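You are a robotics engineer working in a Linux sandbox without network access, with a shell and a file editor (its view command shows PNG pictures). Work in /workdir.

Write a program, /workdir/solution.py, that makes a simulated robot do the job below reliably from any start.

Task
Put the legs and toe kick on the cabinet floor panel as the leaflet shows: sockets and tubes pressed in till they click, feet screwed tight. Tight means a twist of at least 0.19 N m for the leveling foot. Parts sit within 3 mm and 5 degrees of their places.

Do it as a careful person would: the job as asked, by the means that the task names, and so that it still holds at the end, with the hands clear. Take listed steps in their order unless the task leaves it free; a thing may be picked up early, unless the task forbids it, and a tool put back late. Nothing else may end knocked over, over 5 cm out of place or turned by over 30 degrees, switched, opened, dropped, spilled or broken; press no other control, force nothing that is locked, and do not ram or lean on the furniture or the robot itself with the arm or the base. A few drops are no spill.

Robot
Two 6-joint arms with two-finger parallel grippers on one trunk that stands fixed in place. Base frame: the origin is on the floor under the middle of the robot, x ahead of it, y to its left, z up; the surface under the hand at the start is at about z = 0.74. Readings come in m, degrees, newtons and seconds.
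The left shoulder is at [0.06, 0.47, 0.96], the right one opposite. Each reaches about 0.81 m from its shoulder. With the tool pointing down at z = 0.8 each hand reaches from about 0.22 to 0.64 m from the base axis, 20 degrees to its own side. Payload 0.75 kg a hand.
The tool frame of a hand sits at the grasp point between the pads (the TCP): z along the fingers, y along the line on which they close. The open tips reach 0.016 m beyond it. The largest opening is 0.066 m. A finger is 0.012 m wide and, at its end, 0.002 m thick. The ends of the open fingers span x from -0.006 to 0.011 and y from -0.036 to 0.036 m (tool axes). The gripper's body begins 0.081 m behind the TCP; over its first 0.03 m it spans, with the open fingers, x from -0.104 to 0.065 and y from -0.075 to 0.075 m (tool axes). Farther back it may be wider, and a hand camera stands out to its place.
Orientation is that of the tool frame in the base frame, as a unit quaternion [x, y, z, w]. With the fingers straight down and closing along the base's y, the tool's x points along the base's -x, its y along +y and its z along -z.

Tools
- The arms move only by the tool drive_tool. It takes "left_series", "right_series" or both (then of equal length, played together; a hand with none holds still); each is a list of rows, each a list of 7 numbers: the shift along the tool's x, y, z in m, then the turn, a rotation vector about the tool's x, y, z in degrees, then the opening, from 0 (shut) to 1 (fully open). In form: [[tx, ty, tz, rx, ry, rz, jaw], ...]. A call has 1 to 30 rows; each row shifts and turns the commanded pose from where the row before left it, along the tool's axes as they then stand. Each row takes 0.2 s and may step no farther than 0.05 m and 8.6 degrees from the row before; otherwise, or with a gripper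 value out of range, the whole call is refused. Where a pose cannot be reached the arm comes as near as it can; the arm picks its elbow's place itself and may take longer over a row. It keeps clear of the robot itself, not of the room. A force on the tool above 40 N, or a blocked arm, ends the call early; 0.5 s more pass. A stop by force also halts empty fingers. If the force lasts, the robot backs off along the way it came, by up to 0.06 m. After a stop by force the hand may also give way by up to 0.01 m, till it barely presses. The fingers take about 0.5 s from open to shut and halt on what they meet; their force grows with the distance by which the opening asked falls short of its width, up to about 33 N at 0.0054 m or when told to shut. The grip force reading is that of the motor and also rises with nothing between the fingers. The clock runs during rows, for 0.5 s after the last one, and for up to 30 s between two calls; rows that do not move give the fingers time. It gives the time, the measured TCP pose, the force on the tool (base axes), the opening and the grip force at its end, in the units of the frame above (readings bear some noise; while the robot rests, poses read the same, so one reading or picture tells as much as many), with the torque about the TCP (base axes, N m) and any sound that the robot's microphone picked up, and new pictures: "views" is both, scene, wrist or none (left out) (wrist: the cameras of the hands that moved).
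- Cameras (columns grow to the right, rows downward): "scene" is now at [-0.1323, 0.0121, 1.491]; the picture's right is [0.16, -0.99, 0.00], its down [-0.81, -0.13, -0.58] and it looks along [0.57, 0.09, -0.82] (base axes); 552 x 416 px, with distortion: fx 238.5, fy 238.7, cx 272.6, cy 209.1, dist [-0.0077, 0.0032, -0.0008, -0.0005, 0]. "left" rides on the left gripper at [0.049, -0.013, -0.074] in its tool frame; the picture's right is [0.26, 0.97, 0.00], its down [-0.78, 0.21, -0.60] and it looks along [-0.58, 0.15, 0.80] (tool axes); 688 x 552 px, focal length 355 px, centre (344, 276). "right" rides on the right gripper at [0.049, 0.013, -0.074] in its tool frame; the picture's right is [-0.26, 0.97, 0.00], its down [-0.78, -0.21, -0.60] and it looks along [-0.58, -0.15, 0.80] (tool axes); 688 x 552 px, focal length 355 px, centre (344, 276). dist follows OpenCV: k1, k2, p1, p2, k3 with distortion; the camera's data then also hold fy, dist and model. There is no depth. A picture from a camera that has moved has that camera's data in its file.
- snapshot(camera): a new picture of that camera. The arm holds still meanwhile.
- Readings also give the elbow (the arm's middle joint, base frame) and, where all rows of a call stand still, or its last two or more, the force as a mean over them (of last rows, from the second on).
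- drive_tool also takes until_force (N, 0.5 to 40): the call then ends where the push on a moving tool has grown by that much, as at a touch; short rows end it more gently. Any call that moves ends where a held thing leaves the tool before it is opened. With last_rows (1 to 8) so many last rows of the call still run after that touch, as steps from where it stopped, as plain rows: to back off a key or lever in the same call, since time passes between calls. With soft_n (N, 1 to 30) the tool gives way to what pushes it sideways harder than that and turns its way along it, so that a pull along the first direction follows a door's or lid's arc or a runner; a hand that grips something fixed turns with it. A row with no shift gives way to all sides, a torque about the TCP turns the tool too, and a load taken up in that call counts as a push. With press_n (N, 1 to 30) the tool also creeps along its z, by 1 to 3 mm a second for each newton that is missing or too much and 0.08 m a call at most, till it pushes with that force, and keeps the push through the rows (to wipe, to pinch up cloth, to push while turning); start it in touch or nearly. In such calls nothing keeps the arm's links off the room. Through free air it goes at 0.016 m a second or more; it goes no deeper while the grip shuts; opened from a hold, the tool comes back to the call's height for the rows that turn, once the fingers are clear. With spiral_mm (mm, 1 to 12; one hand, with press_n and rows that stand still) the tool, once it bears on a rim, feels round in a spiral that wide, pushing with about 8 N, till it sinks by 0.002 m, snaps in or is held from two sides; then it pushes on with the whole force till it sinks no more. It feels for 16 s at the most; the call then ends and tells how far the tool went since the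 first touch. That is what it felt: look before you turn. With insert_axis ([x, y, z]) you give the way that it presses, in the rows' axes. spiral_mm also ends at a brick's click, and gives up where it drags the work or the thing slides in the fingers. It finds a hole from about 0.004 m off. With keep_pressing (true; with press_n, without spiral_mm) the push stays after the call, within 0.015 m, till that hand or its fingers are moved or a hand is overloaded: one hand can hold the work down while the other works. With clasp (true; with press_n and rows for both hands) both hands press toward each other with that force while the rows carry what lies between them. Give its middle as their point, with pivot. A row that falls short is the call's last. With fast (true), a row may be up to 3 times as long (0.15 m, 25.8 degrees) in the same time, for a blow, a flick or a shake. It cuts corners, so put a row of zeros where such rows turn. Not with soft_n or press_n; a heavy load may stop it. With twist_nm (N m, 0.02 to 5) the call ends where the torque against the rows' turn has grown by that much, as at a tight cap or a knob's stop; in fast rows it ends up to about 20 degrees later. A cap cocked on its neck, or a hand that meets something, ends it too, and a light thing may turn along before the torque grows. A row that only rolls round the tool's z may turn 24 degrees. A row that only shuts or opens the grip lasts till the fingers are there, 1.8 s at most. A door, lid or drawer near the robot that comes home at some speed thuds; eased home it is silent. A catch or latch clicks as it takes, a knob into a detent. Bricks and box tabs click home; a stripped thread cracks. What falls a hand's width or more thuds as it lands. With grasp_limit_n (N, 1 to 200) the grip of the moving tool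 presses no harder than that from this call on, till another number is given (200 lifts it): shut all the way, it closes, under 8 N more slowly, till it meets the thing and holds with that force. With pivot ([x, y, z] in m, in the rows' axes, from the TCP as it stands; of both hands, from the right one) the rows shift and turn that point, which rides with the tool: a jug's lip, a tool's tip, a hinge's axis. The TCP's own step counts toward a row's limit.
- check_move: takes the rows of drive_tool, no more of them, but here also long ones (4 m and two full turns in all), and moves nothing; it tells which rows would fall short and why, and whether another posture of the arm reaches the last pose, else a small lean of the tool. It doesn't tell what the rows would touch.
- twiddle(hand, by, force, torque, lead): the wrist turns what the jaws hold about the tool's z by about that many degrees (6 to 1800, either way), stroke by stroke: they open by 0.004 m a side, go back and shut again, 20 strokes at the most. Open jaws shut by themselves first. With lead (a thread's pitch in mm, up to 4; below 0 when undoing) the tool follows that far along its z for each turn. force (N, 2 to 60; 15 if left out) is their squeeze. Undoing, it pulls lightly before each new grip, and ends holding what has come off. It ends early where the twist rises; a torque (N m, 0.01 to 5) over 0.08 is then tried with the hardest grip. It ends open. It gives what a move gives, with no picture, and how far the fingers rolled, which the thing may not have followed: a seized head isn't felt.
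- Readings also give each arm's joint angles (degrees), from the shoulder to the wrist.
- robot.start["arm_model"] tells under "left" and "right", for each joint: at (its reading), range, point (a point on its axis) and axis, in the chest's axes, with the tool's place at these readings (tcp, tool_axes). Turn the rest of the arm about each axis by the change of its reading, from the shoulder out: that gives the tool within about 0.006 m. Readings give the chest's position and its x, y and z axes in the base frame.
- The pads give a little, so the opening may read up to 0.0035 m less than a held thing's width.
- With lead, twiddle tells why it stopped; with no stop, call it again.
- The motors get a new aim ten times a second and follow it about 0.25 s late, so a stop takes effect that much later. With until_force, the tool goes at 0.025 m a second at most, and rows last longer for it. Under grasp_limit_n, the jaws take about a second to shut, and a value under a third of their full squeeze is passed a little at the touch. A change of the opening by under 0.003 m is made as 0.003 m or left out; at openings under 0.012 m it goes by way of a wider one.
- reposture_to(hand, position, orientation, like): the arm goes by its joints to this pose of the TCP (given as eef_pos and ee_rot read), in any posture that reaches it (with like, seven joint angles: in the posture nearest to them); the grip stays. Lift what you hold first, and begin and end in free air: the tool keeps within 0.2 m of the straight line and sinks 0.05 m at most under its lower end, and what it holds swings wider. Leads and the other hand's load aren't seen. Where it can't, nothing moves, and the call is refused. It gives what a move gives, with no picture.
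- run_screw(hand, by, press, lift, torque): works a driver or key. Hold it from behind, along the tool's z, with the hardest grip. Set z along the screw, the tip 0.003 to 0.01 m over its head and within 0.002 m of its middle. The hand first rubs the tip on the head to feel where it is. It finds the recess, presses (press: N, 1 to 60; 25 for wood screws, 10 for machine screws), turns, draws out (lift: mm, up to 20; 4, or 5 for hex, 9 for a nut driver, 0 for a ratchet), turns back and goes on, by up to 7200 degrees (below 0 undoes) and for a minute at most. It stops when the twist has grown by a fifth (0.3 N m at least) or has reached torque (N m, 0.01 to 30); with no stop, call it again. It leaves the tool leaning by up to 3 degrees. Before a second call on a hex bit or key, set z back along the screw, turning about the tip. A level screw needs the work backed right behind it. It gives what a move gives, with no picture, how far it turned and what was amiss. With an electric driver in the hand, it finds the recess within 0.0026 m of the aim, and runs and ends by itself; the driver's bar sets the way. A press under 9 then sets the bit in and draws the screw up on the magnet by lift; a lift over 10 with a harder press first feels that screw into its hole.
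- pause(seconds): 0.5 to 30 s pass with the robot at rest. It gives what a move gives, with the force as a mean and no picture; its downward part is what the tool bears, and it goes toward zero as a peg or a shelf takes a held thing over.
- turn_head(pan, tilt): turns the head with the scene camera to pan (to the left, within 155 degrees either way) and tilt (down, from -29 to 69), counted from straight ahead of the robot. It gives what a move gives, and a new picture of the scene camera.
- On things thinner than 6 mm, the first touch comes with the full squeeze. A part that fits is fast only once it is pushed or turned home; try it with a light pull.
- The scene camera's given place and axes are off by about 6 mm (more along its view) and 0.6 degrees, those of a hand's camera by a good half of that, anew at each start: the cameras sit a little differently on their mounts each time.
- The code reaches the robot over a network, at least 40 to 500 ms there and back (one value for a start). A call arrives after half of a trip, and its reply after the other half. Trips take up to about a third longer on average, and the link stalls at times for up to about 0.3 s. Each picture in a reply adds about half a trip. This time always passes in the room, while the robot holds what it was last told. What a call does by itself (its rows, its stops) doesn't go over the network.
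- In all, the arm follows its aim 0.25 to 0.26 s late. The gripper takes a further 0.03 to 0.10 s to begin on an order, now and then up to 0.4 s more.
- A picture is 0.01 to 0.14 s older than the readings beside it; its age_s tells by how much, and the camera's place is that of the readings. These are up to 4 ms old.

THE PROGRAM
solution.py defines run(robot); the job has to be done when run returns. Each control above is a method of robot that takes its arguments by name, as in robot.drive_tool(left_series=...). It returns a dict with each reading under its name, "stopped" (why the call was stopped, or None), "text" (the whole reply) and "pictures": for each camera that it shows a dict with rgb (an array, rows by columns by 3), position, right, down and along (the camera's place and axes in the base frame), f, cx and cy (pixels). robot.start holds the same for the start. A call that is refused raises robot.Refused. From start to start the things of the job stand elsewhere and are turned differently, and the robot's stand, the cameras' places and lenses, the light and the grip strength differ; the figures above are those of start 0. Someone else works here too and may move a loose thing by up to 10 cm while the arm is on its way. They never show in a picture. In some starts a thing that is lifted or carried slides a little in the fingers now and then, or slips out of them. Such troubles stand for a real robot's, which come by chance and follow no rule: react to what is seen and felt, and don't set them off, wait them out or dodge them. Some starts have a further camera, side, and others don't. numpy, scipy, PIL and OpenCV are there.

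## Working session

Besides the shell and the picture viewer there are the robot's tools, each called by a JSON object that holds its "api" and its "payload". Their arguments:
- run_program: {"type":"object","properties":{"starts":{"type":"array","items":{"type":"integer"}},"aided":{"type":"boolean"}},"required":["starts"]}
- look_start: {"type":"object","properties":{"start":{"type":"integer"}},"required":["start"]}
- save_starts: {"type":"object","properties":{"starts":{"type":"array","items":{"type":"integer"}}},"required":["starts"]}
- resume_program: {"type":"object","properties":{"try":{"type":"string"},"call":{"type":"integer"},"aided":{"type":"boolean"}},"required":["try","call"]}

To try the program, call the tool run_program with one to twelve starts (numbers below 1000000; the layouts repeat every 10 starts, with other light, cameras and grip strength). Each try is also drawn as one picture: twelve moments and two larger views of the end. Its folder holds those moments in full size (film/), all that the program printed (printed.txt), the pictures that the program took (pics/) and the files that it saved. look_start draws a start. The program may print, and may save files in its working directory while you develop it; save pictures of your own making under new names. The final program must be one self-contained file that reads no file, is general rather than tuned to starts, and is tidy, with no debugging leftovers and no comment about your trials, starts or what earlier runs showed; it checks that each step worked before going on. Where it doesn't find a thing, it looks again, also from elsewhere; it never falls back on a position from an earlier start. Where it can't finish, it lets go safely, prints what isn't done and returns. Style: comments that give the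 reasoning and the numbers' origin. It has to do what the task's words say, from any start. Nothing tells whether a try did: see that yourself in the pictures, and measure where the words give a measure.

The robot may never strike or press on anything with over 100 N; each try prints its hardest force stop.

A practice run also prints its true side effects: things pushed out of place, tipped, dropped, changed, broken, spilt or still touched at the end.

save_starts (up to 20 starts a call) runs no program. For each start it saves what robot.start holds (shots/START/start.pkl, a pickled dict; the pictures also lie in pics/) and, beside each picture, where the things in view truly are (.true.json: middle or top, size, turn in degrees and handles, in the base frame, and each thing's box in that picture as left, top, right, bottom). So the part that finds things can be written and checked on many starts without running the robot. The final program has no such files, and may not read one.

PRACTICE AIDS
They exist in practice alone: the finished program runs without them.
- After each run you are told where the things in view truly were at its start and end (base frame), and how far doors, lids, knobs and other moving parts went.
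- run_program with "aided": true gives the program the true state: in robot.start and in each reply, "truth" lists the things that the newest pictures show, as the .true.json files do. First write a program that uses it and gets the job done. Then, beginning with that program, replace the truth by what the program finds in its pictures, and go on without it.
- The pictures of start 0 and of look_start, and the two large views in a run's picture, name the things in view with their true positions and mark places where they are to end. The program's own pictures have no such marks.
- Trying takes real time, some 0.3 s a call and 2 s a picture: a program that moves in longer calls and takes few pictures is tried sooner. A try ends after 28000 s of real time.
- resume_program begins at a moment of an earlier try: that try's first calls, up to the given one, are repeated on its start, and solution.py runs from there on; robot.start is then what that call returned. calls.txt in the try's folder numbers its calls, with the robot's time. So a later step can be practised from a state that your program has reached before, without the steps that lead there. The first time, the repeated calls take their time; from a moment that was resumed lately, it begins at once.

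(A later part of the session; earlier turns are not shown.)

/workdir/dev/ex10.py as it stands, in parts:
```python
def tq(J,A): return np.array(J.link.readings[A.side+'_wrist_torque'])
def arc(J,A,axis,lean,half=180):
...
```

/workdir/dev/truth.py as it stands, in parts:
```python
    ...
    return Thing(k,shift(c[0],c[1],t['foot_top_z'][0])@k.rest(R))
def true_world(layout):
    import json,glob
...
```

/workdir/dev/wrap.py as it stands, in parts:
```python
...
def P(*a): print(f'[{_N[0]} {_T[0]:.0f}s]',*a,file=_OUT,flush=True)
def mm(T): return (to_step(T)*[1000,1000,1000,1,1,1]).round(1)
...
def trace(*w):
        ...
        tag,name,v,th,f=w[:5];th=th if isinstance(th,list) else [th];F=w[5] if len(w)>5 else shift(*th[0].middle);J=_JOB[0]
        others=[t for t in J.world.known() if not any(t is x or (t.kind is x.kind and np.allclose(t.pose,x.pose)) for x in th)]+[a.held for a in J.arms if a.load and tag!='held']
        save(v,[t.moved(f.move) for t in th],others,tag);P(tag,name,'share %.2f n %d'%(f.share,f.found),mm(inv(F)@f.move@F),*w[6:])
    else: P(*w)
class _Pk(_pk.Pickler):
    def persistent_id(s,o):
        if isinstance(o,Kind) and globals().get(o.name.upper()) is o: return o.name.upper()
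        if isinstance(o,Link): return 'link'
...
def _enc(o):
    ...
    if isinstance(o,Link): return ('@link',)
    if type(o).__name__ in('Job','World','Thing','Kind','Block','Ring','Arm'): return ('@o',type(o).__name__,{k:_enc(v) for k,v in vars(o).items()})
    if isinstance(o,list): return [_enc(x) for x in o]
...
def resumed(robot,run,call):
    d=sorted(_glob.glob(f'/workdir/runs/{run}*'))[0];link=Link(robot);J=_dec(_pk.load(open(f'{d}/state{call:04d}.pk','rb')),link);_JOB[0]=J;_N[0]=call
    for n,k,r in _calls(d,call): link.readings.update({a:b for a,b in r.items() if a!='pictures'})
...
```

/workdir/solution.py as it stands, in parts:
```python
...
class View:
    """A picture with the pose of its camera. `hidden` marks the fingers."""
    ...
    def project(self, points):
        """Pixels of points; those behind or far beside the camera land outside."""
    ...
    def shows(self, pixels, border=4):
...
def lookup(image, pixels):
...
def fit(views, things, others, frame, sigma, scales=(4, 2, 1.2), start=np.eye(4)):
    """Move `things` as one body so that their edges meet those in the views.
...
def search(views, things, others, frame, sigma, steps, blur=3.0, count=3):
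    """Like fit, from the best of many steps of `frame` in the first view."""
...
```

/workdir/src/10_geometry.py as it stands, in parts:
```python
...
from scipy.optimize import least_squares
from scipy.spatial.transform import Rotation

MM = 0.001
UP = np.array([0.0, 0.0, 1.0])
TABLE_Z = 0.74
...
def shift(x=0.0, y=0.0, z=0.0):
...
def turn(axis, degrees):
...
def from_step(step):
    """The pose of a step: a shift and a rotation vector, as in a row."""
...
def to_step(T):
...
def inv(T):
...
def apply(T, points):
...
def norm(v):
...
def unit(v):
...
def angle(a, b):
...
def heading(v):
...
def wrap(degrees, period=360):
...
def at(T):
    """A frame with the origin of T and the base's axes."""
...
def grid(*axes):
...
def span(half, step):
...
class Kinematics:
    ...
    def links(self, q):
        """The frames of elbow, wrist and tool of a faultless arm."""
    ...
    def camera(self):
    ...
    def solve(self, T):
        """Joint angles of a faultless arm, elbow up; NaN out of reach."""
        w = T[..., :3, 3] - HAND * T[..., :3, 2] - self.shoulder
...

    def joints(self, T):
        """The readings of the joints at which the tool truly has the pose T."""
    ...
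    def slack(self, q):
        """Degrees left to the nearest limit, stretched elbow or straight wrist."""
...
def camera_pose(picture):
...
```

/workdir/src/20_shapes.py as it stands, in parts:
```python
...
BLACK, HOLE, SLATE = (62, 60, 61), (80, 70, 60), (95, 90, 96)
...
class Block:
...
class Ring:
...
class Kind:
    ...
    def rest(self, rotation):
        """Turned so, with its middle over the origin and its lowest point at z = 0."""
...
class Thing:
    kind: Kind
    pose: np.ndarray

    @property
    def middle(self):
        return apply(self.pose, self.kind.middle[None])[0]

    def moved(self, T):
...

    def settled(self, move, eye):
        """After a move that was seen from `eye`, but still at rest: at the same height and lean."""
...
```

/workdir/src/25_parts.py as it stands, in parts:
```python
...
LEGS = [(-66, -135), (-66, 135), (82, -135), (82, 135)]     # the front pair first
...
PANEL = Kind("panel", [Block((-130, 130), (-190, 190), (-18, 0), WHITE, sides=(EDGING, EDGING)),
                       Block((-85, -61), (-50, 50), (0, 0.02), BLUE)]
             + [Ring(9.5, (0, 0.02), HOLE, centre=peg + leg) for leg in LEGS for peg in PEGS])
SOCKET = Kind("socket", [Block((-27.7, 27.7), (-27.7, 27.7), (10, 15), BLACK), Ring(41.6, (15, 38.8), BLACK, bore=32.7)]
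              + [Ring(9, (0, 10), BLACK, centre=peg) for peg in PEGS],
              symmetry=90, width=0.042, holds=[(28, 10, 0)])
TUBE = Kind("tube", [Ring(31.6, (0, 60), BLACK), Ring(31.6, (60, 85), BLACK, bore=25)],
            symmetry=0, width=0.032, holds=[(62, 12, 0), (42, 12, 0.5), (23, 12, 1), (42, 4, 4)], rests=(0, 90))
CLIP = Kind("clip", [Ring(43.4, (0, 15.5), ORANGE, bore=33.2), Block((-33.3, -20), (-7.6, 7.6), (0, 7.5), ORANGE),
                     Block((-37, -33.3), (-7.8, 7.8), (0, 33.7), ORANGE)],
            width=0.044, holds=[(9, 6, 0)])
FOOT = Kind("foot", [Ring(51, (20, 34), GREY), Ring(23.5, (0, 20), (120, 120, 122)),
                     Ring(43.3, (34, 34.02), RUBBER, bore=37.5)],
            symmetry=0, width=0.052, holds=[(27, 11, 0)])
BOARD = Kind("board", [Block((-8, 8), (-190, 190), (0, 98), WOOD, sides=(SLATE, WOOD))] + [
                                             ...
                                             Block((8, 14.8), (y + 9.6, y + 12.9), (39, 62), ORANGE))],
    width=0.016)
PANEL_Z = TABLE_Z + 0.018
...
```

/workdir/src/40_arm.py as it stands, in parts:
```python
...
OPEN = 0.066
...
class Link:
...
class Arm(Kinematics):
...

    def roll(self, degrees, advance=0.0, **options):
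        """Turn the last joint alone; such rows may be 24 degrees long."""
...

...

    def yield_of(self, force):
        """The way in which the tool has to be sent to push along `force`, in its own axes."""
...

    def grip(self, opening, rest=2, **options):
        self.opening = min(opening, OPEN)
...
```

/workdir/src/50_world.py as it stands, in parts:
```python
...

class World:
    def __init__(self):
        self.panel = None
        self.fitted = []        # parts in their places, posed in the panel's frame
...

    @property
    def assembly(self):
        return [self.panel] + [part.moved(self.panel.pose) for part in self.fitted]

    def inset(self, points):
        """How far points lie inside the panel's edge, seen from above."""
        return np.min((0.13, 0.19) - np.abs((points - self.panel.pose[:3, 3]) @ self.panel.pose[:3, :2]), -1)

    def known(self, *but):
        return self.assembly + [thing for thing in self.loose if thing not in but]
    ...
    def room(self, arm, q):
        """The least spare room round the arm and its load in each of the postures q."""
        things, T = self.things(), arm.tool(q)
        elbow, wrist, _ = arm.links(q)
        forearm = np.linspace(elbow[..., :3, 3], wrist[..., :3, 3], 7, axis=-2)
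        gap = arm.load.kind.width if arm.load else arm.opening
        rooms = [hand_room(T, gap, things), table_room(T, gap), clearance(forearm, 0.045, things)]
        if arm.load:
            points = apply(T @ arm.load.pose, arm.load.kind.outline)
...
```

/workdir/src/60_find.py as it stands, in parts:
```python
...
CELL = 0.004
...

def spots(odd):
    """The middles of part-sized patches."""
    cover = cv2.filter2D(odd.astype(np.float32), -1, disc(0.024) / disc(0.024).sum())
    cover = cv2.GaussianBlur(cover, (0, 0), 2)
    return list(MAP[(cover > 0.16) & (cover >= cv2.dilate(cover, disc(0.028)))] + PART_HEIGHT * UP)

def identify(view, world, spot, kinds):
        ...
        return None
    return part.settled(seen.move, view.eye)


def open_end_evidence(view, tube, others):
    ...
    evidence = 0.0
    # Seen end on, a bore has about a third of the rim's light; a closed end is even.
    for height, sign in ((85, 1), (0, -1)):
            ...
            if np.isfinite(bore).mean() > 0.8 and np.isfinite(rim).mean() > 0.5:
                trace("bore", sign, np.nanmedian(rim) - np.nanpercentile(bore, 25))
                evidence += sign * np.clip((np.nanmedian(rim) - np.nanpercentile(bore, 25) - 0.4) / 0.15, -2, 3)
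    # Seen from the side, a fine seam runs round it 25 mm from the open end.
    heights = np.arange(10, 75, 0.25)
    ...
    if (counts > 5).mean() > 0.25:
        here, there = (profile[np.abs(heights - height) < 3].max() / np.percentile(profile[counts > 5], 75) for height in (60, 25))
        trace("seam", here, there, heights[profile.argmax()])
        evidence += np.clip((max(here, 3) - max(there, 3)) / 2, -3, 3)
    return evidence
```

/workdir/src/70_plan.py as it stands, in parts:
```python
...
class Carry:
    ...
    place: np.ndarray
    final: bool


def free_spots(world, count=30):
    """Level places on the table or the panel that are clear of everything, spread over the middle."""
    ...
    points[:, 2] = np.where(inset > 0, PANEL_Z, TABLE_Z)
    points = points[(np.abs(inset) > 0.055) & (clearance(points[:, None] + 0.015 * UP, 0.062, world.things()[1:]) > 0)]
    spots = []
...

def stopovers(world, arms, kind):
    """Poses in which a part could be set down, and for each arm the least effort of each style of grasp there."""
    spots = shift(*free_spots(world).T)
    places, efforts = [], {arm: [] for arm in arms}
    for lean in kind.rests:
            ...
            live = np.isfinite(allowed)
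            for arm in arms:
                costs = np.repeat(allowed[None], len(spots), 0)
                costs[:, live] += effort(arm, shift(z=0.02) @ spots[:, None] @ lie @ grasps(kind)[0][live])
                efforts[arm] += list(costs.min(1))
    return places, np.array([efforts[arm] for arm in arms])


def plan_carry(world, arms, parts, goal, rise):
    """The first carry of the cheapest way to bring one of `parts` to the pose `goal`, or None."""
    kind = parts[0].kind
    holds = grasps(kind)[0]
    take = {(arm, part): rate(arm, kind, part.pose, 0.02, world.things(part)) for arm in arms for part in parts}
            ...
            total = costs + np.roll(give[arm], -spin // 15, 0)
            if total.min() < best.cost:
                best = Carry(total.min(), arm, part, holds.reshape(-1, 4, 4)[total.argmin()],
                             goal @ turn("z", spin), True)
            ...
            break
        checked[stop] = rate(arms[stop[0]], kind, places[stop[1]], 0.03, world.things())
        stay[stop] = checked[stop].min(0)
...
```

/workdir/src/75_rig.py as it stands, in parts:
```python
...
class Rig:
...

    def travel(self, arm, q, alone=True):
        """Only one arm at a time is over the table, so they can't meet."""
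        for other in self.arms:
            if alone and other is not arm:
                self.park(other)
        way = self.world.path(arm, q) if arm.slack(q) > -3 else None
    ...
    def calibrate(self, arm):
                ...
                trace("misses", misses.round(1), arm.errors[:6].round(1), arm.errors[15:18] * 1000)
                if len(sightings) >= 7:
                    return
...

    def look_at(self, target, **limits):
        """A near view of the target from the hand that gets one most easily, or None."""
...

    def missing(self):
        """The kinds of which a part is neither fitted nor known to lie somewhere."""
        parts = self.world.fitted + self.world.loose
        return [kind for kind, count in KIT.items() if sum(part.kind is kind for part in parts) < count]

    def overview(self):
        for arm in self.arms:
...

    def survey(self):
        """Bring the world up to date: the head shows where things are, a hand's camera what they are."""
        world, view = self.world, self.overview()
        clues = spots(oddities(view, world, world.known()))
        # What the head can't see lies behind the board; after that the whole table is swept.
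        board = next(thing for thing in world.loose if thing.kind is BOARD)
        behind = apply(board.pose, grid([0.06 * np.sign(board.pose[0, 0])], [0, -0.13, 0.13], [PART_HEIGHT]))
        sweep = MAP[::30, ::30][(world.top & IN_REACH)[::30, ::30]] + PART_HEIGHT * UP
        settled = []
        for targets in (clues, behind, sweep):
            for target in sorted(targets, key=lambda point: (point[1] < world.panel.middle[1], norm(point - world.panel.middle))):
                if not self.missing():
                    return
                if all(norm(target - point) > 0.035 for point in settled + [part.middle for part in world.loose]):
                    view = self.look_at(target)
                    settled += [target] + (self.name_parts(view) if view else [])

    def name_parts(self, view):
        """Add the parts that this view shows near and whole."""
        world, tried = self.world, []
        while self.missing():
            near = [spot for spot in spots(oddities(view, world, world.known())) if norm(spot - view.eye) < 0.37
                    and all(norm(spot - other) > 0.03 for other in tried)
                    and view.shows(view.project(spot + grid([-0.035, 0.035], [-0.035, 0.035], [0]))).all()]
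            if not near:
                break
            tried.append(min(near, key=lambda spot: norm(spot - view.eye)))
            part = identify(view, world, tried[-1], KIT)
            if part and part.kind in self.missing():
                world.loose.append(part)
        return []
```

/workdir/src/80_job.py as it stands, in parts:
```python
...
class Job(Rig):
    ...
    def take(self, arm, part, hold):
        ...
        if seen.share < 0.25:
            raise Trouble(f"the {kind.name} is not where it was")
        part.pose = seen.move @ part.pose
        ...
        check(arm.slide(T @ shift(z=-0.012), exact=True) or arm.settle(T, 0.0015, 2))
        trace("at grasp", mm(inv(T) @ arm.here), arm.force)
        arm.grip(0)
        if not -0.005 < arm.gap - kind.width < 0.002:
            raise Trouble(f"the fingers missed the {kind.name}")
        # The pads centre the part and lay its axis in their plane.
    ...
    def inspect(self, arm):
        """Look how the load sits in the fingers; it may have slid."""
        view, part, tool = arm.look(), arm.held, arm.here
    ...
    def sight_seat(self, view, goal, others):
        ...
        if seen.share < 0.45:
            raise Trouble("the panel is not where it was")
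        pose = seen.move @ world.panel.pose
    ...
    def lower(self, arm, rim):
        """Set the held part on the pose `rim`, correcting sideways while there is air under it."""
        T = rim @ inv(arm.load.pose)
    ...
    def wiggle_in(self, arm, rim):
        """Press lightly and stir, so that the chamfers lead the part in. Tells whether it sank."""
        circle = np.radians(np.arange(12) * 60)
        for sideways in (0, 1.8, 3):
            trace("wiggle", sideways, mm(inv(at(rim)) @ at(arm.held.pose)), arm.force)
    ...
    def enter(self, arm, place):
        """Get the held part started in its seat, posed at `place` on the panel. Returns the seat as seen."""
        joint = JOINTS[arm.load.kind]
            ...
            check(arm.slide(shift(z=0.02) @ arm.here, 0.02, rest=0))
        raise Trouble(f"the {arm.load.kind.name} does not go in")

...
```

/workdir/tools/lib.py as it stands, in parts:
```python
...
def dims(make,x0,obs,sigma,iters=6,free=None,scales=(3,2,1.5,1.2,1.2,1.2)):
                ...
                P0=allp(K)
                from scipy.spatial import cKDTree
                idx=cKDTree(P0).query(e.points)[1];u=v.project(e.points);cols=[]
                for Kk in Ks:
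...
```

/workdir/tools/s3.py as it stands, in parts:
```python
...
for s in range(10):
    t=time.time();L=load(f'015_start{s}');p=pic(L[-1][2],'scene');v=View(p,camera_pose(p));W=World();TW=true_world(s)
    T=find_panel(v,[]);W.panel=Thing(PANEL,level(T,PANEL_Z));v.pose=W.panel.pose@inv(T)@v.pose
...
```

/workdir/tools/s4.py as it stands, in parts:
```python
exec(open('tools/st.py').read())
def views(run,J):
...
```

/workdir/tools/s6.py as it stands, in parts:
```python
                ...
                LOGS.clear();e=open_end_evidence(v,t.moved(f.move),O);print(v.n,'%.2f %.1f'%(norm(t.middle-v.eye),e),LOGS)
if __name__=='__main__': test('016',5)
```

```bash
cd /workdir && grep -E "roll|tilted" runs/014_start4/out.txt | cut -c1-230; python3 - <<'E'
exec(open('tools/lib.py').read())
for n,k,r in load('014'):
    if r.get('stopped'): print({a:b for a,b in k.items() if 'series' not in a},[x for x in r if x not in ('text','pictures','truth')][-6:],r['stopped'])
E
```

```text
[204 478s] tilted 0.0502 [ 0.07 -0.07 -0.03] [ 0.07 -0.05  0.11] [-5.3 -0.1  1.4] [-1.   0.2  1.2 -0.3 -0.1 -0.5] None   
[210 489s] tilted 0.0506 [ 0.06 -0.13  0.04] [ 0.15 -0.28  0.1 ] [-4.  -0.7  1.5] [ 1.3  0.1  0.6  0.2 -0.4  0.3] None   
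[218 501s] tilted 0.0502 [ 0.04  0.08 -0.02] [ 0.1  -0.11  0.07] [-3.2 -0.7  1. ] [-0.6 -0.4  1.1  0.5  0.3 -0.1] None   
[225 513s] tilted 0.0506 [-0.13 -0.03  0.04] [ 0.1  -0.1   0.08] [-5.8  1.1  2.9] [ 0.8  0.1  0.  -0.2  0.1  0.5] None   
[236 534s] roll 8 0.0506 [ 0.07 -0.14  0.  ] [-0.14 -0.13  0.13] [-0.7  0.6 -1.7] [ -0.1  -0.    0.2   0.    0.3 299.7] None   
[244 550s] roll 8 0.0499 [-0.03  0.13 -0.07] [-0.17 -0.2   0.09] [-3.1  1.  -0.1] [  0.2   0.2   0.1  -0.6  -0.  300. ] None   
[252 565s] roll 8 0.0509 [ 0.04 -0.1   0.06] [-0.19 -0.19  0.14] [-4.3 -0.3  0.2] [  0.1   0.5  -0.6  -0.2  -0.1 299.7] None   
[260 583s] roll 8 0.049 [ 0.02 -0.02 -0.05] [ 0.16 -0.04  0.08] [-3.8  1.  -0.1] [ -0.2   0.3   0.5   0.1  -0.2 299.5] None   
[268 597s] roll 8 0.0515 [ 0.06  0.09 -0.07] [ 0.   -0.08 -0.25] [-1.7  0.   0.2] [-0.1 -0.1  0.2 -0.3 -0.4 84.3] stopped in row 5 (left hand): the torque grew by the amount asked; the commanded pose is now the measured one   
[276 609s] roll 12 0.0499 [ 0.    0.19 -0.07] [ 0.   -0.16  0.53] [ 3.8 -1.7 -0.2] [ 0.1 -0.1  0.2 -0.1 -0.1 48.8] None   
[284 620s] roll 16 0.048 [ 0.03 -0.11 -0.04] [ 0.02 -0.17  0.69] [-2.5 -1.6  0.5] [-0.2  0.3 -0.4 -0.7 -0.1 49.1] None   
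[292 632s] roll 22 0.0499 [ 0.   -0.14  0.01] [0.   0.33 0.88] [-2.1 -0.8  0.7] [ 0.1  0.7 -0.5 -0.7  0.6 48.6] None   
[300 644s] roll 200 0.0464 [-0.02 -0.09 -0.04] [-0.04  0.25  0.58] [ 0.  -1.4  4.4] [-0.2  0.3 -0.4 -0.5  0.3 48.9] None   
    A.grip(OPEN,rest=1);A.roll(q0[5]-A.q[5]);axis=see(J,A,axis);checkpoint(J)
{'twist_nm': 0.12} ['chest position', 'chest axes', 'head pan, tilt', 'stops so far', 'stopped in row 5 (left hand)', 'N'] stopped in row 5 (left hand): the torque grew by the amount asked; the commanded pose is now the measured one
```

```bash
cd /workdir && python3 - <<'E'
def edit(f,*pairs):
    s=open(f).read()
    for a,b in pairs:
        assert a in s,(f,a)
        s=s.replace(a,b)
    open(f,'w').write(s)
def between(f,a,b,new):
    s=open(f).read();i=s.index(a);j=s.index(b,i) if b else len(s)
    open(f,'w').write(s[:i]+new+s[j:])
open('tools/ed.py','w').write('''def edit(f,*pairs):
    s=open(f).read()
    for a,b in pairs:
        assert a in s,(f,a)
        s=s.replace(a,b)
    open(f,'w').write(s)
def between(f,a,b,new):
    s=open(f).read();i=s.index(a);j=s.index(b,i) if b else len(s)
    open(f,'w').write(s[:i]+new+s[j:])
''')
edit('src/60_find.py',
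 ('''                trace("bore", sign, np.nanmedian(rim) - np.nanpercentile(bore, 25))
''',''),
 ('(np.nanmedian(rim) - np.nanpercentile(bore, 25) - 0.4) / 0.15, -2, 3)','(np.nanmedian(rim) - np.nanpercentile(bore, 25) - 0.7) / 0.25, -2, 3)'),
 ('''        trace("seam", here, there, heights[profile.argmax()])
''',''),('for height in (60, 25))','for height in (61, 24))'),
 ("a bore has about a third of the rim's light","a bore has under a quarter of the rim's light"),("25 mm from the open end","24 mm from the open end"),
 ('def spots(odd):\n    """The middles of part-sized patches."""','def spots(odd, least=0.16):\n    """The middles of patches that cover this share of a part-sized disc."""'),
 ('(cover > 0.16)','(cover > least)'),
 ('''    return part.settled(seen.move, view.eye)
''','''    part = part.settled(seen.move, view.eye)
    if part.kind is TUBE:
        check_ends(view, part, known)
    return part


def check_ends(view, tube, others):
    """Weigh what the view tells of a tube's ends. Tells whether they had to be swapped."""
    tube.evidence += open_end_evidence(view, tube, others)
    trace("ends", round(tube.evidence, 1))
    swapped = tube.evidence < 0
    if swapped:
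        tube.pose = tube.pose @ shift(z=2 * TUBE.middle[2]) @ turn("x", 180)
    tube.evidence = min(abs(tube.evidence), 2.5)
    return swapped
'''))
edit('src/20_shapes.py',('''    pose: np.ndarray

    @property
    def middle''','''    pose: np.ndarray
    evidence: float = 0.0   # that a tube's ends are the right way round

    @property
    def middle'''))
edit('src/25_parts.py',('(42, 4, 4)]','(42, 4, 4), (42, 1, 9)]'),('''    width=0.016)''','''    width=0.016, holds=[(72, 12, 0), (82, 10, 1)])'''),
 ('Ring(31.6, (0, 60), BLACK), Ring(31.6, (60, 85), BLACK, bore=25)','Ring(31.6, (0, 61), BLACK), Ring(31.6, (61, 85), BLACK, bore=25)'))
edit('src/40_arm.py',('def roll(self, degrees, advance=0.0, **options)','def roll(self, degrees, **options)'))
between('src/40_arm.py','    def yield_of','    def grip','')
edit('src/50_world.py',('''class World:
    def __init__(self):
''','''# An arm as the other one has to see it, in the frames of its tool and elbow.
HAND_BULK = Kind("hand", [Block((-104, 65), (-75, 75), (-240, -70), BLACK), Block((-21, 31), (-55, 55), (-70, 16), BLACK)])
FOREARM_BULK = Kind("forearm", [Ring(110, (-50, 300), BLACK)])


class World:
    def __init__(self, arms):
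        self.arms = arms
'''),('''        things, T = self.things(), arm.tool(q)
''','''        things, T = self.things(), arm.tool(q)
        for other in self.arms:
            if other is not arm:
                things += [Thing(HAND_BULK, other.here), Thing(FOREARM_BULK, other.links(other.q)[0])]
                things += [other.held] if other.load else []
'''))
edit('src/75_rig.py',('World()','World(self.arms)'))

# planner
edit('src/70_plan.py',('''    final: bool

''','''    final: bool
    cant: float = 0.0       # by which the closing fingers tip the board toward the robot

'''),('def free_spots(world, count=30):','def free_spots(world, things, count=30):'),('0.062, world.things()[1:])','0.062, things[1:])'),
('def stopovers(world, arms, kind):','def stopovers(world, kind, things):'),('free_spots(world).T','free_spots(world, things).T'),
('{arm: [] for arm in arms}','{arm: [] for arm in world.arms}'),('''            for arm in arms:
                costs = np.repeat''','''            for arm in world.arms:
                costs = np.repeat'''),('np.array([efforts[arm] for arm in arms])','np.array(list(efforts.values()))'),
('''def plan_carry(world, arms, parts, goal, rise):
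    """The first carry of the cheapest way to bring one of `parts` to the pose `goal`, or None."""
    kind = parts[0].kind
''','''def plan_carry(world, parts, goal, rise, later=()):
    """The first carry of the cheapest way to bring one of `parts` to the pose `goal`, or None.

    Where things are to come `later`, it ends at a stopover that they will not block."""
    arms, kind, things = world.arms, parts[0].kind, world.things() + list(later)
'''),('''            if total.min() < best.cost:
''','''            if total.min() < best.cost and not later:
'''),('stopovers(world, arms, kind)','stopovers(world, kind, things)'),('places[stop[1]], 0.03, world.things())','places[stop[1]], 0.03, things)'))
open('src/70_plan.py','a').write('''

def tipped(cant):
    """The board's turn about its top edge, in its own frame."""
    return shift(z=0.08) @ turn("y", cant) @ shift(z=-0.08)


def plan_board(world, board, places, rise, final):
    """The cheapest carry of the board to one of the places, or None.

    The board stands beyond the reach of upright fingers in most cases. They then
    straddle it aslant, and as they shut, it swings into line with them."""
    holds, things = grasps(BOARD)[0], world.things(board)
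    best = Carry(np.inf, None, None, None, None, final)
    for arm in world.arms:
        cants = span(35, 5)
        take = np.array([rate(arm, BOARD, board.pose @ tipped(cant), 0.03, things) + (cant / 15) ** 2 for cant in cants])
        for costs, cant in zip(take, cants):
            live, pose = np.isfinite(costs), board.pose @ tipped(cant)
            if live.any():
                swings = cant == 0 or clearance(apply(pose, BOARD.outline), 0, things) > 0.005
                costs[live] += np.where(swings & (hand_room(pose @ holds[live], OPEN, [board]) > 0.002), 0, np.inf)
        for place, cost in places if np.isfinite(take).any() else []:
            total = take + 2 * rate(arm, BOARD, place, rise, things) + cost
            index = np.unravel_index(total.argmin(), total.shape)
            if total[index] < best.cost:
                best = Carry(total[index], arm, board, holds[index[1:]], place, final, cants[index[0]])
    return best if best.arm else None


def board_places(world, board, count=24):
    """Free places on the table for the board, with costs that grow as it comes near other things."""
    points = MAP[::8, ::8][grown(world.top, -0.03)[::8, ::8]]
    places = (shift(*points.T)[:, None] @ turn("z", np.arange(0, 180, 15))).reshape(-1, 4, 4)
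    line = apply(places, grid([0], span(0.19, 0.038), [0]))
    cells = np.round((line - MAP[0, 0])[..., [1, 0]] / CELL)
    places, line = (each[lookup(grown(world.top, -0.03), cells).all(1)] for each in (places, line))
    others = np.concatenate([apply(thing.pose, thing.kind.outline)[::4, :2] for thing in world.things(board)[:-1]])
    room = np.minimum(cKDTree(others).query(line[..., :2])[0], -world.inset(line)).min(1)
    reach = np.min([norm((places[:, :3, 3] - arm.shoulder)[:, :2]) for arm in world.arms], 0)
    costs = np.where(room > 0.04, 0.5 / np.minimum(room, 0.15) + (np.abs(reach - 0.42) / 0.12) ** 4, np.inf)
    return [(places[index] @ turn("z", yaw), costs[index]) for index in np.argsort(costs)[:count // 2]
            for yaw in (0, 180) if np.isfinite(costs[index])]


def resting_place(world, arm):
    """Where the held part could be set down as it sits in the fingers, or None."""
    kind, things = arm.load.kind, world.things()
    if kind is BOARD:
        places = np.array([place for place, _ in board_places(world, None)])
    else:
        lies = np.array([turn("z", yaw) @ kind.rest(turn("y", lean)) @ turn("z", spin) for lean in kind.rests
                         for yaw in AZIMUTHS for spin in (AZIMUTHS if lean % 180 and not kind.symmetry else [0])])
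        places = (shift(*free_spots(world, things).T)[:, None] @ lies).reshape(-1, 4, 4)
    T = places @ inv(arm.load.pose)
    costs = np.where(table_room(T, kind.width) > 0, effort(arm, shift(z=0.03) @ T), np.inf)
    return next((places[index] for index in np.argsort(costs)[:200]
                 if np.isfinite(costs[index] + access(T[index, None], kind.width, things)[0][0])), None)


def screw_stroke(world, arm, foot):
    """The longest run of poses in which the hand can turn a foot clockwise, and the hand's lean.

    Upright fingers need only the last joint; a leg too far for that is circled with a leaning hand."""
    best = np.zeros((0, 4, 4)), 0
    for lean in (0, 15, -15, 25, -25, 32, -32):
        # Deep in the fingers and on the tool's axis, the disc is turned without being pushed aside.
        T = at(foot) @ grasp(np.arange(360, -360, -7.5), lean, 0.027, 0.016) @ shift(x=0.001 if lean else PAD_X)
        q = arm.joints(T)
        good = (arm.slack(q) > 8) & (arm.slack(arm.joints(T @ shift(z=-0.04))) > 3) & (hand_room(T, OPEN, world.things()) > 0)
        good[1:] &= np.abs(np.diff(q, axis=0)).max(1) < 25
        labels, count = ndimage.label(good)
        if count:
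            run = T[labels == np.bincount(labels[good]).argmax()]
            spare = max(len(run) - (19 if lean else 33), 0)
            run = run[spare // 2:len(run) - (spare + 1) // 2]
            if len(run) > len(best[0]) + 2:
                best = run, lean
    return best
''')
edit('src/10_geometry.py',('from scipy.spatial.transform','from scipy.spatial import cKDTree\nfrom scipy.spatial.transform'))

between('src/75_rig.py','    def look_at','    def missing','''    def look_at(self, target, arm=None, **limits):
        """A near view of the target, or None: from this arm, or else the one that gets it most easily."""
        options = []
        for looker in [arm] if arm else self.arms:
            postures, distances, elevations = viewpoints(self.world, looker, target, (0.2, 0.26, 0.34), **limits)
            if len(postures):
                eyes = (looker.tool(postures) @ looker.camera())[:, :3, 3]
                sight_lines = np.linspace(eyes, target + 0.06 * unit(eyes - target), 30, axis=1)
                free = clearance(sight_lines, 0.012, self.world.known()) > 0
                costs = distances / 0.03 + np.abs(elevations - 55) / 15 + np.abs(postures - looker.q).max(1) / 50
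                options += [(cost, looker, q) for cost, q in zip(costs[free], postures[free])]
        for _, looker, q in sorted(options, key=lambda option: option[0])[:8]:
            if self.world.path(looker, q) is not None:
                self.travel(looker, q)
                return looker.look()
        return None

''')
between('src/75_rig.py','    def overview',None,'''    def survey(self):
        """Bring the world up to date: the head shows where things are, a hand's camera what they are."""
        world = self.world
        for arm in self.arms:
            self.park(arm)
        view = View(self.link.call("snapshot", camera="scene")["pictures"]["scene"], self.head)
        self.forget_moved(view)
        clues = spots(oddities(view, world, world.known()), 0.3)
        # What the head can't see lies behind the board; after that the whole table is swept.
        behind = [point for board in world.lying(BOARD) for point in
                  apply(board.pose, grid([0.08 * np.sign(board.pose[0, 0])], [0, -0.13, 0.13], [PART_HEIGHT]))]
        sweep = MAP[::40, ::40][(world.top & IN_REACH)[::40, ::40]] + PART_HEIGHT * UP
        for targets in (clues, behind, sweep):
            # One arm's side first, so that the arms take turns only once.
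            for target in sorted(targets, key=lambda point: (point[1] < world.panel.middle[1], -world.inset(point))):
                if self.missing() and (targets is not clues or all(norm(target - part.middle) > 0.035 for part in world.loose)):
                    self.name_parts(self.look_at(target))

    def forget_moved(self, view):
        """Drop from the world what the head's view shows not to be there; find the panel and the board anew."""
        world = self.world
        pose = find_panel(view, world.fitted)
        if pose is not None and np.abs(to_step(inv(world.panel.pose) @ pose) * [1, 1, 0, 0, 0, 0.004]).max() > 0.005:
            world.panel.pose = level(pose, PANEL_Z)
        board = find_board(view, world)
        if board:
            world.loose = [thing for thing in world.loose if thing.kind is not BOARD] + [board]
        big = world.assembly + world.lying(BOARD)
        odd = oddities(view, world, big)
        for part in list(world.loose):
            cells = np.nonzero(norm(MAP[..., :2] - part.middle[:2]) < 0.016)
            in_sight = clearance(np.linspace(MAP[cells] + 0.03 * UP, view.eye, 200).reshape(-1, 3), 0, big) > 0
            if part.kind is not BOARD and in_sight and odd[cells].mean() < 0.3:
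                trace("forgotten", part.kind.name, part.middle)
                world.loose.remove(part)

    def name_parts(self, view):
        """Add the parts that this view shows near and whole."""
        world, tried = self.world, []
        while view and self.missing():
            near = [spot for spot in spots(oddities(view, world, world.known())) if norm(spot - view.eye) < 0.37
                    and all(norm(spot - other) > 0.03 for other in tried)
                    and view.shows(view.project(spot + grid([-0.035, 0.035], [-0.035, 0.035], [0]))).all()]
            if not near:
                break
            tried.append(min(near, key=lambda spot: norm(spot - view.eye)))
            part = identify(view, world, tried[-1], KIT)
            if part and part.kind in self.missing():
                world.loose.append(part)
''')
edit('src/75_rig.py',('''    def travel(self, arm, q, alone=True):
        """Only one arm at a time is over the table, so they can't meet."""
        for other in self.arms:
            if alone and other is not arm:
''','''    def travel(self, arm, q, alone=True):
        """Unless it holds something, the other arm gets out of the way first."""
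        for other in self.arms:
            if alone and other is not arm and not other.load:
'''),('if len(sightings) >= 7:','if len(sightings) == 6:'),
('''        parts = self.world.fitted + self.world.loose
''','''        parts = self.world.fitted + self.world.loose + [arm.load for arm in self.arms if arm.load]
'''))
edit('src/50_world.py',('''    def known(self, *but):''','''    def lying(self, kind):
        return [thing for thing in self.loose if thing.kind is kind]

    def known(self, *but):'''))
E
cat > src/80_hand.py <<'E'


# ---------------------------------------------------------------------------
# Taking, carrying and letting go
# ---------------------------------------------------------------------------

PADS = np.array([PAD_X, 0, 0.005])      # where the pads bear, in the tool's frame
FULL_GRIP = 200                         # lifts the limit on the squeeze


class Handler(Rig):
    def take(self, carry):
        world, arm, part, kind = self.world, carry.arm, carry.part, carry.part.kind
        hold = tipped(carry.cant) @ carry.hold
        arm.opening = OPEN if carry.cant else access((part.pose @ hold)[None], kind.width, world.things(part))[1][0]
        self.travel(arm, arm.joints(part.pose @ hold @ shift(z=-BACK_OFF)))
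        view = arm.look()
        seen = search([view], [part], world.known(part), shift(*part.middle), [0.004, 0.004, 0.002, 0.3, 0.3, 4],
                      steps(0.008, 0.001, span(3 * (kind is BOARD), 1)), blur=2)
        trace("take", kind.name, view, part, seen)
        if seen.share < 0.35:
            world.loose = [thing for thing in world.loose if thing is not part or kind is BOARD]
            raise Trouble(f"the {kind.name} is not where it was")
        part.pose = seen.move @ part.pose
        if kind is TUBE and check_ends(view, part, world.known(part)):
            raise Trouble("the tube lies the other way round")
        T = part.pose @ hold
        check(arm.slide(T @ shift(z=-0.012), exact=True) or arm.settle(T, 0.0015, 2))
        trace("at grasp", mm(inv(T) @ arm.here), arm.force)
        arm.grip(0, grasp_limit_n=FULL_GRIP)
        trace("gripped", arm.gap, arm.force)
        # The pads centre the part and lay its axis in their plane, and the board's length too.
        pose = inv(arm.here) @ part.pose @ tipped(carry.cant)
        righting = from_step([0, 0, 0, *np.degrees(np.cross(pose[:3, 2], pose[:3, 2] * [1, 0, 1]))])
        pose = shift(*PADS) @ righting @ shift(*-PADS) @ pose
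        if kind is BOARD:
            pose = pose @ turn("z", wrap(heading(pose[1]), 180))
        pose[1, 3] = 0
        arm.load = replace(part, pose=pose)
        world.loose.remove(part)
        if not arm.holds:
            raise Trouble(f"the fingers missed the {kind.name}")
        check(arm.slide(shift(z=0.025) @ arm.here, 0.02, rest=0))

    def inspect(self, arm):
        """Look how the load sits in the fingers; it may have slid."""
        if not arm.holds:
            raise Trouble(f"the {arm.load.kind.name} has slipped")
        view, part, tool, others = arm.look(), arm.held, arm.here, self.world.known()
        frame = part.pose @ shift(z=apply(inv(arm.load.pose), PADS[None])[0, 2])
        frame = frame @ turn("z", heading(tool[:3, 1] @ frame[:3, :3]) - 90)
        seen = fit([view], [part], others, frame, [0.002, 0.0007, 0.003, 0.5, 2, 2], (10, 5, 2.5, 1.5))
        if seen.share < 0.7:
            slides = grid(span(0.009, 0.001), [0], span(0.012, 0.001), [0], span(18, 3), [0])
            wider = search([view], [part], others, frame, [0.005, 0.0007, 0.006, 0.5, 8, 4], slides, blur=5)
            seen = max(seen, wider, key=lambda result: result.merit)
        trace("held", part.kind.name, view, part, seen, frame)
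        if seen.share < 0.3:
            raise Trouble(f"the {part.kind.name} can't be made out in the fingers")
        arm.load = part.moved(inv(tool) @ seen.move)
        return view

    def let_go(self, arm, width):
        """Open as far as there is room round something this wide, and back off."""
        T = arm.here
        arm.load = None
        arm.grip(access(T[None], width, self.world.things())[1][0])
        check(arm.slide(T @ shift(z=-BACK_OFF), 0.02))
        arm.confirm_aim()

    def set_down(self, arm, place):
        self.travel(arm, arm.joints(shift(z=0.03) @ place @ inv(arm.load.pose)))
        self.inspect(arm)
        T, part = place @ inv(arm.load.pose), replace(arm.load, pose=place)
        if table_room(T, part.kind.width) < -0.002:
            raise Trouble(f"the {part.kind.name} has slid too far to be set down here")
        check(arm.slide(shift(z=0.008) @ T, exact=True) or arm.slide(shift(z=-0.002) @ T, 0.005, exact=True))
        if arm.held.pose[2, 3] > place[2, 3] + 0.002:
            arm.push(-3 * UP)
        trace("down", mm(inv(place) @ arm.held.pose), arm.force)
        try:
            self.let_go(arm, part.kind.width)
        finally:
            self.world.loose.append(part)

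    def clear_off(self, arm):
        """Get a hand out from among the things, and rid of what it holds."""
        if not arm.holds:
            arm.load = None
            arm.grip(arm.gap + 0.012)
        for _ in range(6):
            if self.world.room(arm, arm.q[None])[0] > 0.012 and arm.here[2, 3] > TABLE_Z + 0.07:
                break
            inward = 0.012 * unit((arm.shoulder - arm.here[:3, 3]) * [1, 1, 0])
            ways = [shift(z=0.025) @ arm.here, shift(*inward[:2], 0.025) @ arm.here, arm.here @ shift(z=-0.025)]
            for T in ways if arm.load else ways[::-1]:
                if arm.slide(T, 0.02) != "out of reach":
                    break
        if arm.load:
            place = resting_place(self.world, arm)
            if place is None:
                raise Trouble(f"there is no room to set the {arm.load.kind.name} down")
            self.set_down(arm, place)
        arm.opening = OPEN
E
cat > src/85_job.py <<'E'


# ---------------------------------------------------------------------------
# The job
# ---------------------------------------------------------------------------

# Heights of a part's origin over the panel (m): where it meets its seat's rim, and where it is home.
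ENTRY = {SOCKET: 0.0, TUBE: 0.028, CLIP: 0.091, FOOT: 0.091, BOARD: 0.024}
HOME = {SOCKET: -0.011, TUBE: 0.005, CLIP: 0.028, FOOT: 0.071, BOARD: 0.0}
HOVER = 0.025
BOARD_X = -0.1125       # its slots then have the tongues in their middle

# The leaflet's order. The rear legs come first in each step, so that no arm has to reach over the front ones.
SEATS = [Thing(kind, shift(*np.multiply(leg, MM), HOME[kind])) for kind in (SOCKET, TUBE, CLIP, FOOT)
         for leg in (LEGS[:2] if kind is CLIP else LEGS[2:] + LEGS[:2])] + [Thing(BOARD, shift(x=BOARD_X))]


def describe(seat):
    x, y = seat.pose[:2, 3]
    return f"the {seat.kind.name}" + (f" at the {'front' if x < 0 else 'rear'} {'left' if y > 0 else 'right'}" if y else "")


class Job(Handler):
    def __init__(self, robot):
        super().__init__(robot)
        self.done = 0           # how many of SEATS are finished
        self.clicked = False    # whether the part in work has clicked

    # -- Seeing the seats

    def sight_assembly(self, view, near, but=None):
        """The panel's pose as the view has it round the pose `near`. It lies loose and may have slid."""
        world = self.world
        things = [world.panel] + [part.moved(world.panel.pose) for part in world.fitted if part is not but]
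        others = world.loose + [arm.held for arm in self.arms if arm.load] + ([but.moved(world.panel.pose)] if but else [])
        seen = fit([view], things, others, at(near), [0.003, 0.003, 0.001, 0.15, 0.15, 0.5], (6, 3, 2, 1.2))
        if seen.share < 0.7:
            wider = search([view], things, others, at(near), [0.02, 0.02, 0.001, 0.15, 0.15, 3],
                           steps(0.024, 0.002, span(4, 2)), blur=4)
            seen = max(seen, wider, key=lambda result: result.merit)
        trace("seat", "", view, things, seen, at(near))
        if seen.share < 0.45:
            raise Trouble("the panel is not where it was")
        pose = seen.move @ world.panel.pose
        world.panel.pose = level(pose, PANEL_Z)
        return pose

    def sight_part(self, view, part):
        """Where the view shows a part of the assembly, or None. Notes in `part` how it sits on the panel."""
        world, kind = self.world, part.kind
        panel = self.sight_assembly(view, world.panel.pose @ part.pose, but=part)
        thing = part.moved(panel)
        others = [other.moved(panel @ inv(world.panel.pose)) for other in world.known() if other.kind is PANEL
                  or norm(other.middle - part.moved(world.panel.pose).middle) > 1e-6]
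        frame = thing.pose @ shift(z=kind.middle[2])
        sigma = [0.001, 0.001, 0.004, 0.7, 0.7, 6 if kind is CLIP else 0.7]
        seen = fit([view], [thing], others, frame, sigma, (8, 4, 2, 1.2))
        if seen.share < 0.7:
            heights = np.arange(HOME[kind], ENTRY[kind] + 0.001, 0.001) - part.pose[2, 3]
            wider = search([view], [thing], others, frame, [0.002, 0.002, 0.01, 2, 2, 10],
                           grid(span(0.002, 0.001), span(0.002, 0.001), heights, [0], [0], span(12 * (kind is CLIP), 4)), blur=4)
            seen = max(seen, wider, key=lambda result: result.merit)
        trace("part", kind.name, view, thing, seen, frame)
        if seen.share < 0.4:
            return None
        part.pose = inv(panel) @ seen.move @ thing.pose
        return seen.move @ thing.pose

    def examine(self, seat, arm=None):
        """How far the part in work is off its seat, as a step. It is looked at from up to three sides."""
        world, part = self.world, self.world.fitted[-1]
        for azimuth in ([None] if arm else []) + [0, 120, 240]:
            view = arm.look() if azimuth is None else self.look_at(part.moved(world.panel.pose).middle,
                                                                   azimuths=span(60, 20) + azimuth)
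            if view and self.sight_part(view, part) is not None:
                off = to_step(inv(seat.pose) @ part.pose)
                off[3:] = angle(part.pose[:3, 2], UP), 0, wrap(heading(part.pose[:3, 0]), part.kind.symmetry or 1e-9)
                trace("off", (off * [1000, 1000, 1000, 1, 1, 1]).round(1))
                return off
        world.fitted.pop()
        raise Trouble(f"{describe(seat)} is not in its place")

    # -- Getting a part into its seat

    def lower(self, arm, rim):
        """Set the held part on the pose `rim`, correcting sideways while there is air under it."""
        T = rim @ inv(arm.load.pose)
        for height in (0.011, 0.006, 0.004, 0.003):
            check(arm.slide(shift(z=height) @ T, exact=True))
            miss = (arm.held.pose - rim)[:3, 3]
            if height < 0.01 and (norm(miss[:2]) < 0.0008 or miss[2] < 0.001):
                break
        trace("over", mm(inv(at(rim)) @ at(arm.held.pose)))
        check(arm.slide(shift(z=-0.002) @ T, exact=True))

    def wiggle_in(self, arm, rim):
        """Press lightly and stir, so that the chamfers lead the part in. Tells whether it sank.

        The panel slides at about 6 N, so the stirring stays at half of that."""
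        circle = np.radians(np.arange(12) * 60)
        for sideways in (0, 1.8, 3):
            trace("wiggle", sideways, mm(inv(at(rim)) @ at(arm.held.pose)), arm.force)
            if arm.held.pose[2, 3] < rim[2, 3] - 0.004:
                return True
            stir = sideways * np.stack([np.cos(circle), np.sin(circle), 0 * circle], 1)
            check(arm.push(np.vstack([0 * UP, *stir[:12 * bool(sideways)], 0 * UP]) - 5 * UP))
        trace("wiggled", mm(inv(at(rim)) @ at(arm.held.pose)), arm.force)
        return arm.held.pose[2, 3] < rim[2, 3] - 0.004

    def enter(self, arm, place):
        """Get the held part started in its seat, posed at `place` on the panel. Returns the seat as seen."""
        rise = ENTRY[arm.load.kind] - HOME[arm.load.kind]
        for offset in [(0, 0), (0, 0), (2, 0), (-2, 0), (0, 2), (0, -2)]:
            goal = self.world.panel.pose @ place
            self.travel(arm, arm.joints(shift(z=HOVER + rise) @ goal @ inv(arm.load.pose)))
            goal = self.sight_assembly(self.inspect(arm), goal) @ place
            rim = shift(*np.multiply(offset, MM), rise) @ goal
            self.lower(arm, rim)
            if self.wiggle_in(arm, rim):
                return goal
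            arm.push(0 * UP, rest=0)
            check(arm.slide(shift(z=0.02) @ arm.here, 0.02, rest=0))
        raise Trouble(f"the {arm.load.kind.name} does not go in")

    def press(self, arm):
        """Push down harder and harder, till it clicks; the robot stops at 40 N."""
        self.link.heard = ""
        for force in (10, 16, 22, 28, 33, 37):
            stopped = arm.push(-force * UP)
            trace("push", force, arm.here[:3, 3], arm.force, self.link.heard, stopped)
            if "snap" in self.link.heard or stopped:
                break
        arm.push(0 * UP)
        self.clicked = "snap" in self.link.heard

    def slide_on(self, arm, place):
        """Lower a clip along its tube, and aim its tongue just before it lands."""
        goal = self.world.panel.pose @ place
        for height in (0.008, -0.002):
            x, y = arm.held.pose[:2, 3]
            check(arm.slide(shift(x - goal[0, 3], y - goal[1, 3], height) @ goal @ inv(arm.load.pose), exact=True))
            trace("slid", mm(inv(goal) @ arm.held.pose), arm.force)
            if height > 0:
                goal = self.sight_assembly(self.inspect(arm), goal) @ place
        arm.push(-4 * UP)
        arm.push(0 * UP)

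    def install(self, carry, seat):
        world, arm, kind = self.world, carry.arm, seat.kind
        place = inv(world.panel.pose) @ carry.place
        if kind is BOARD:
            self.hang(arm, seat)
        else:
            self.enter(arm, place)
        if kind in (SOCKET, TUBE):
            self.press(arm)
        elif kind is CLIP:
            self.slide_on(arm, place)
        else:
            arm.push(0 * UP)
        height = (inv(world.panel.pose) @ arm.held.pose)[2, 3]
        try:
            self.let_go(arm, kind.width)
        finally:
            world.fitted.append(seat.moved(shift(z=max(height - HOME[kind], 0) * (not self.clicked))))

    # -- Finishing a part that is in its seat

    def poke(self, part):
        """Press a socket or tube with the shut fingers in its mouth, where nothing can slide."""
        world = self.world
        T = at(world.panel.pose @ part.pose) @ grasp(AZIMUTHS[:, None], span(30, 5), part.kind.corners[:, 2].max(), 0).reshape(-1, 4, 4)
        costs = np.array([effort(arm, shift(z=0.04) @ T) + effort(arm, T) for arm in self.arms])
        costs += np.where(hand_room(shift(z=0.005) @ T, 0.0, world.things()) > 0, 0, np.inf)
        side, index = np.unravel_index(costs.argmin(), costs.shape)
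        arm, hold = self.arms[side], inv(at(world.panel.pose @ part.pose)) @ T[index]
        self.travel(arm, arm.joints(shift(z=0.04) @ T[index]))
        pose = self.sight_part(arm.look(), part)
        if pose is None:
            raise Trouble(f"the {part.kind.name} can't be seen from above")
        arm.grip(0, grasp_limit_n=FULL_GRIP)
        check(arm.settle(shift(z=0.005) @ at(pose) @ hold)
              or arm.slide(shift(z=-0.026) @ at(pose) @ hold, 0.005, exact=True))
        self.press(arm)
        check(arm.slide(shift(z=0.04) @ at(pose) @ hold))
        arm.opening = OPEN
        return arm

    def screw(self, seat):
        """Turn a foot in, stroke by stroke, till it is down and tight."""
        world, foot = self.world, self.world.fitted[-1]
        arm = max(self.arms, key=lambda arm: len(screw_stroke(world, arm, world.panel.pose @ foot.pose)[0]))
        stroke, lean = screw_stroke(world, arm, world.panel.pose @ foot.pose)
        trace("screw", arm.side, len(stroke), lean)
        if len(stroke) < 6:
            raise Trouble(f"no hand can turn {describe(seat)}")
        arm.opening = OPEN
        self.travel(arm, arm.joints(stroke[0] @ shift(z=-0.04)))
        stroke = inv(at(world.panel.pose @ foot.pose)) @ stroke
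        squeeze, stopped = 12, None
        # The thread takes four turns; six are allowed for.
        for _ in range(int(2160 / (7.5 * (len(stroke) - 1))) + 6):
            pose = self.sight_part(arm.look(), foot)
            if pose is None:
                raise Trouble(f"{describe(seat)} can't be made out")
            left = foot.pose[2, 3] - HOME[FOOT]
            # The pads slip at about 0.034 N m for each newton of squeeze. That keeps the twist under
            # the 0.8 N m at which the panel would turn: 0.27 N m while running in, 0.4 N m to tighten.
            tighten = stopped is not None or left < -0.001
            poses = at(pose) @ stroke[:7 if tighten else None]
            check(arm.settle(poses[0], 0.0007))
            start = arm.q
            arm.grip(0, rest=1, grasp_limit_n=squeeze if tighten else 8)
            options = {} if tighten else {"twist_nm": 0.15}
            if lean:
                stopped = arm.follow(shift(z=-np.linspace(0, 0.001, len(poses))) @ poses, 0.02, exact=True, **options)
            else:
                stopped = arm.roll(7.5 * (len(poses) - 1), **options)
            twist = self.link.readings[arm.side + "_wrist_torque"][2]
            trace("stroke", round(left * 1000, 1), tighten, squeeze, twist, arm.force, (arm.q - start).round(1), stopped, self.link.heard)
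            arm.grip(OPEN, rest=1, grasp_limit_n=FULL_GRIP)
            # The reading includes up to 0.15 N m of the joints' friction, over the 0.19 N m asked for.
            if tighten and twist > 0.38:
                check(arm.slide(arm.here @ shift(z=-BACK_OFF), 0.02))
                return arm
            if tighten and left < 0.001:
                squeeze, stopped = min(squeeze + 3, 21), "not tight yet"
            if lean:
                turned = np.argmin(np.abs(arm.joints(poses) - arm.q).sum(1))
                check(arm.follow(poses[turned::-1], 0.03, exact=True) if turned else None)
            else:
                check(arm.roll(start[5] - arm.q[5]))
        raise Trouble(f"{describe(seat)} does not come tight")

    def take_back(self):
        """Count the part in work as loose again, to be taken out and fitted anew."""
        self.world.loose.append(self.world.fitted.pop().moved(self.world.panel.pose))

    def finish(self, seat, arm):
        """Drive the part in work home, and see that it is. Tells whether it is done."""
        world, kind = self.world, seat.kind
        if kind is BOARD:
            return self.check_board(seat)
        off = self.examine(seat, arm)
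        if norm(off[:2]) > 0.004 or off[3] > 6 or (kind is CLIP and (abs(off[5]) > 2.5 or off[2] > 0.002)):
            if not self.clicked:
                self.take_back()
            return False
        if kind in (SOCKET, TUBE) and not self.clicked:
            off = self.examine(seat, self.poke(world.fitted[-1]))
        if kind is FOOT:
            off = self.examine(seat, self.screw(seat))
        return off[2] < 0.002 and (self.clicked or kind not in (SOCKET, TUBE))

    # -- The toe kick

    def hang(self, arm, seat):
        raise Trouble("not yet")

    def move_board(self):
        """Stand the board aside, where it is in the way of nothing."""
        (board,) = self.world.lying(BOARD)
        carry = plan_board(self.world, board, board_places(self.world, board), 0.03, False)
        if carry is None:
            raise Trouble("the board can't be moved")
        trace("== board aside", carry.arm.side, carry.cost, carry.cant, mm(carry.place))
        self.take(carry)
        self.set_down(carry.arm, carry.place)

    # -- Step by step

    def plan(self, parts, seat, later=()):
        world = self.world
        goal, rise = world.panel.pose @ seat.pose, ENTRY[seat.kind] - HOME[seat.kind] + HOVER
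        if not parts:
            raise Trouble(f"no {seat.kind.name} is to be found")
        if seat.kind is BOARD:
            carry = plan_board(world, parts[0], [(goal, 0)], 0.12, True)
        else:
            carry = plan_carry(world, parts, goal, rise, later)
        if carry is None:
            raise Trouble(f"no hand can bring {describe(seat)}")
        trace("==", describe(seat), carry.arm.side, round(carry.cost, 1), carry.final, carry.cant, "tilts",
              angle((carry.part.pose @ carry.hold)[:3, 2], -UP).round(), angle((carry.place @ carry.hold)[:3, 2], -UP).round())
        return carry

    def gather(self):
        """Fetch the parts that will be out of reach once the legs stand, if need be from behind the board.

        Tells whether there was one."""
        world, board = self.world, self.world.lying(BOARD)
        legs = [seat.moved(world.panel.pose) for seat in SEATS if seat.kind in (TUBE, FOOT)]

        def within_reach(part, things):
            return any(rate(arm, part.kind, part.pose, 0.02, things).min() < 12 for arm in self.arms)

        fixed = world.assembly + world.obstacles + [STAND]
        for part in world.loose:
            if part.kind in KIT and not within_reach(part, fixed + board + legs) and within_reach(part, fixed):
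                if not within_reach(part, fixed + board):
                    self.move_board()
                else:
                    carry = self.plan([part], next(seat for seat in SEATS if seat.kind is part.kind), legs)
                    self.take(carry)
                    self.set_down(carry.arm, carry.place)
                return True
        return False

    def advance(self, seat):
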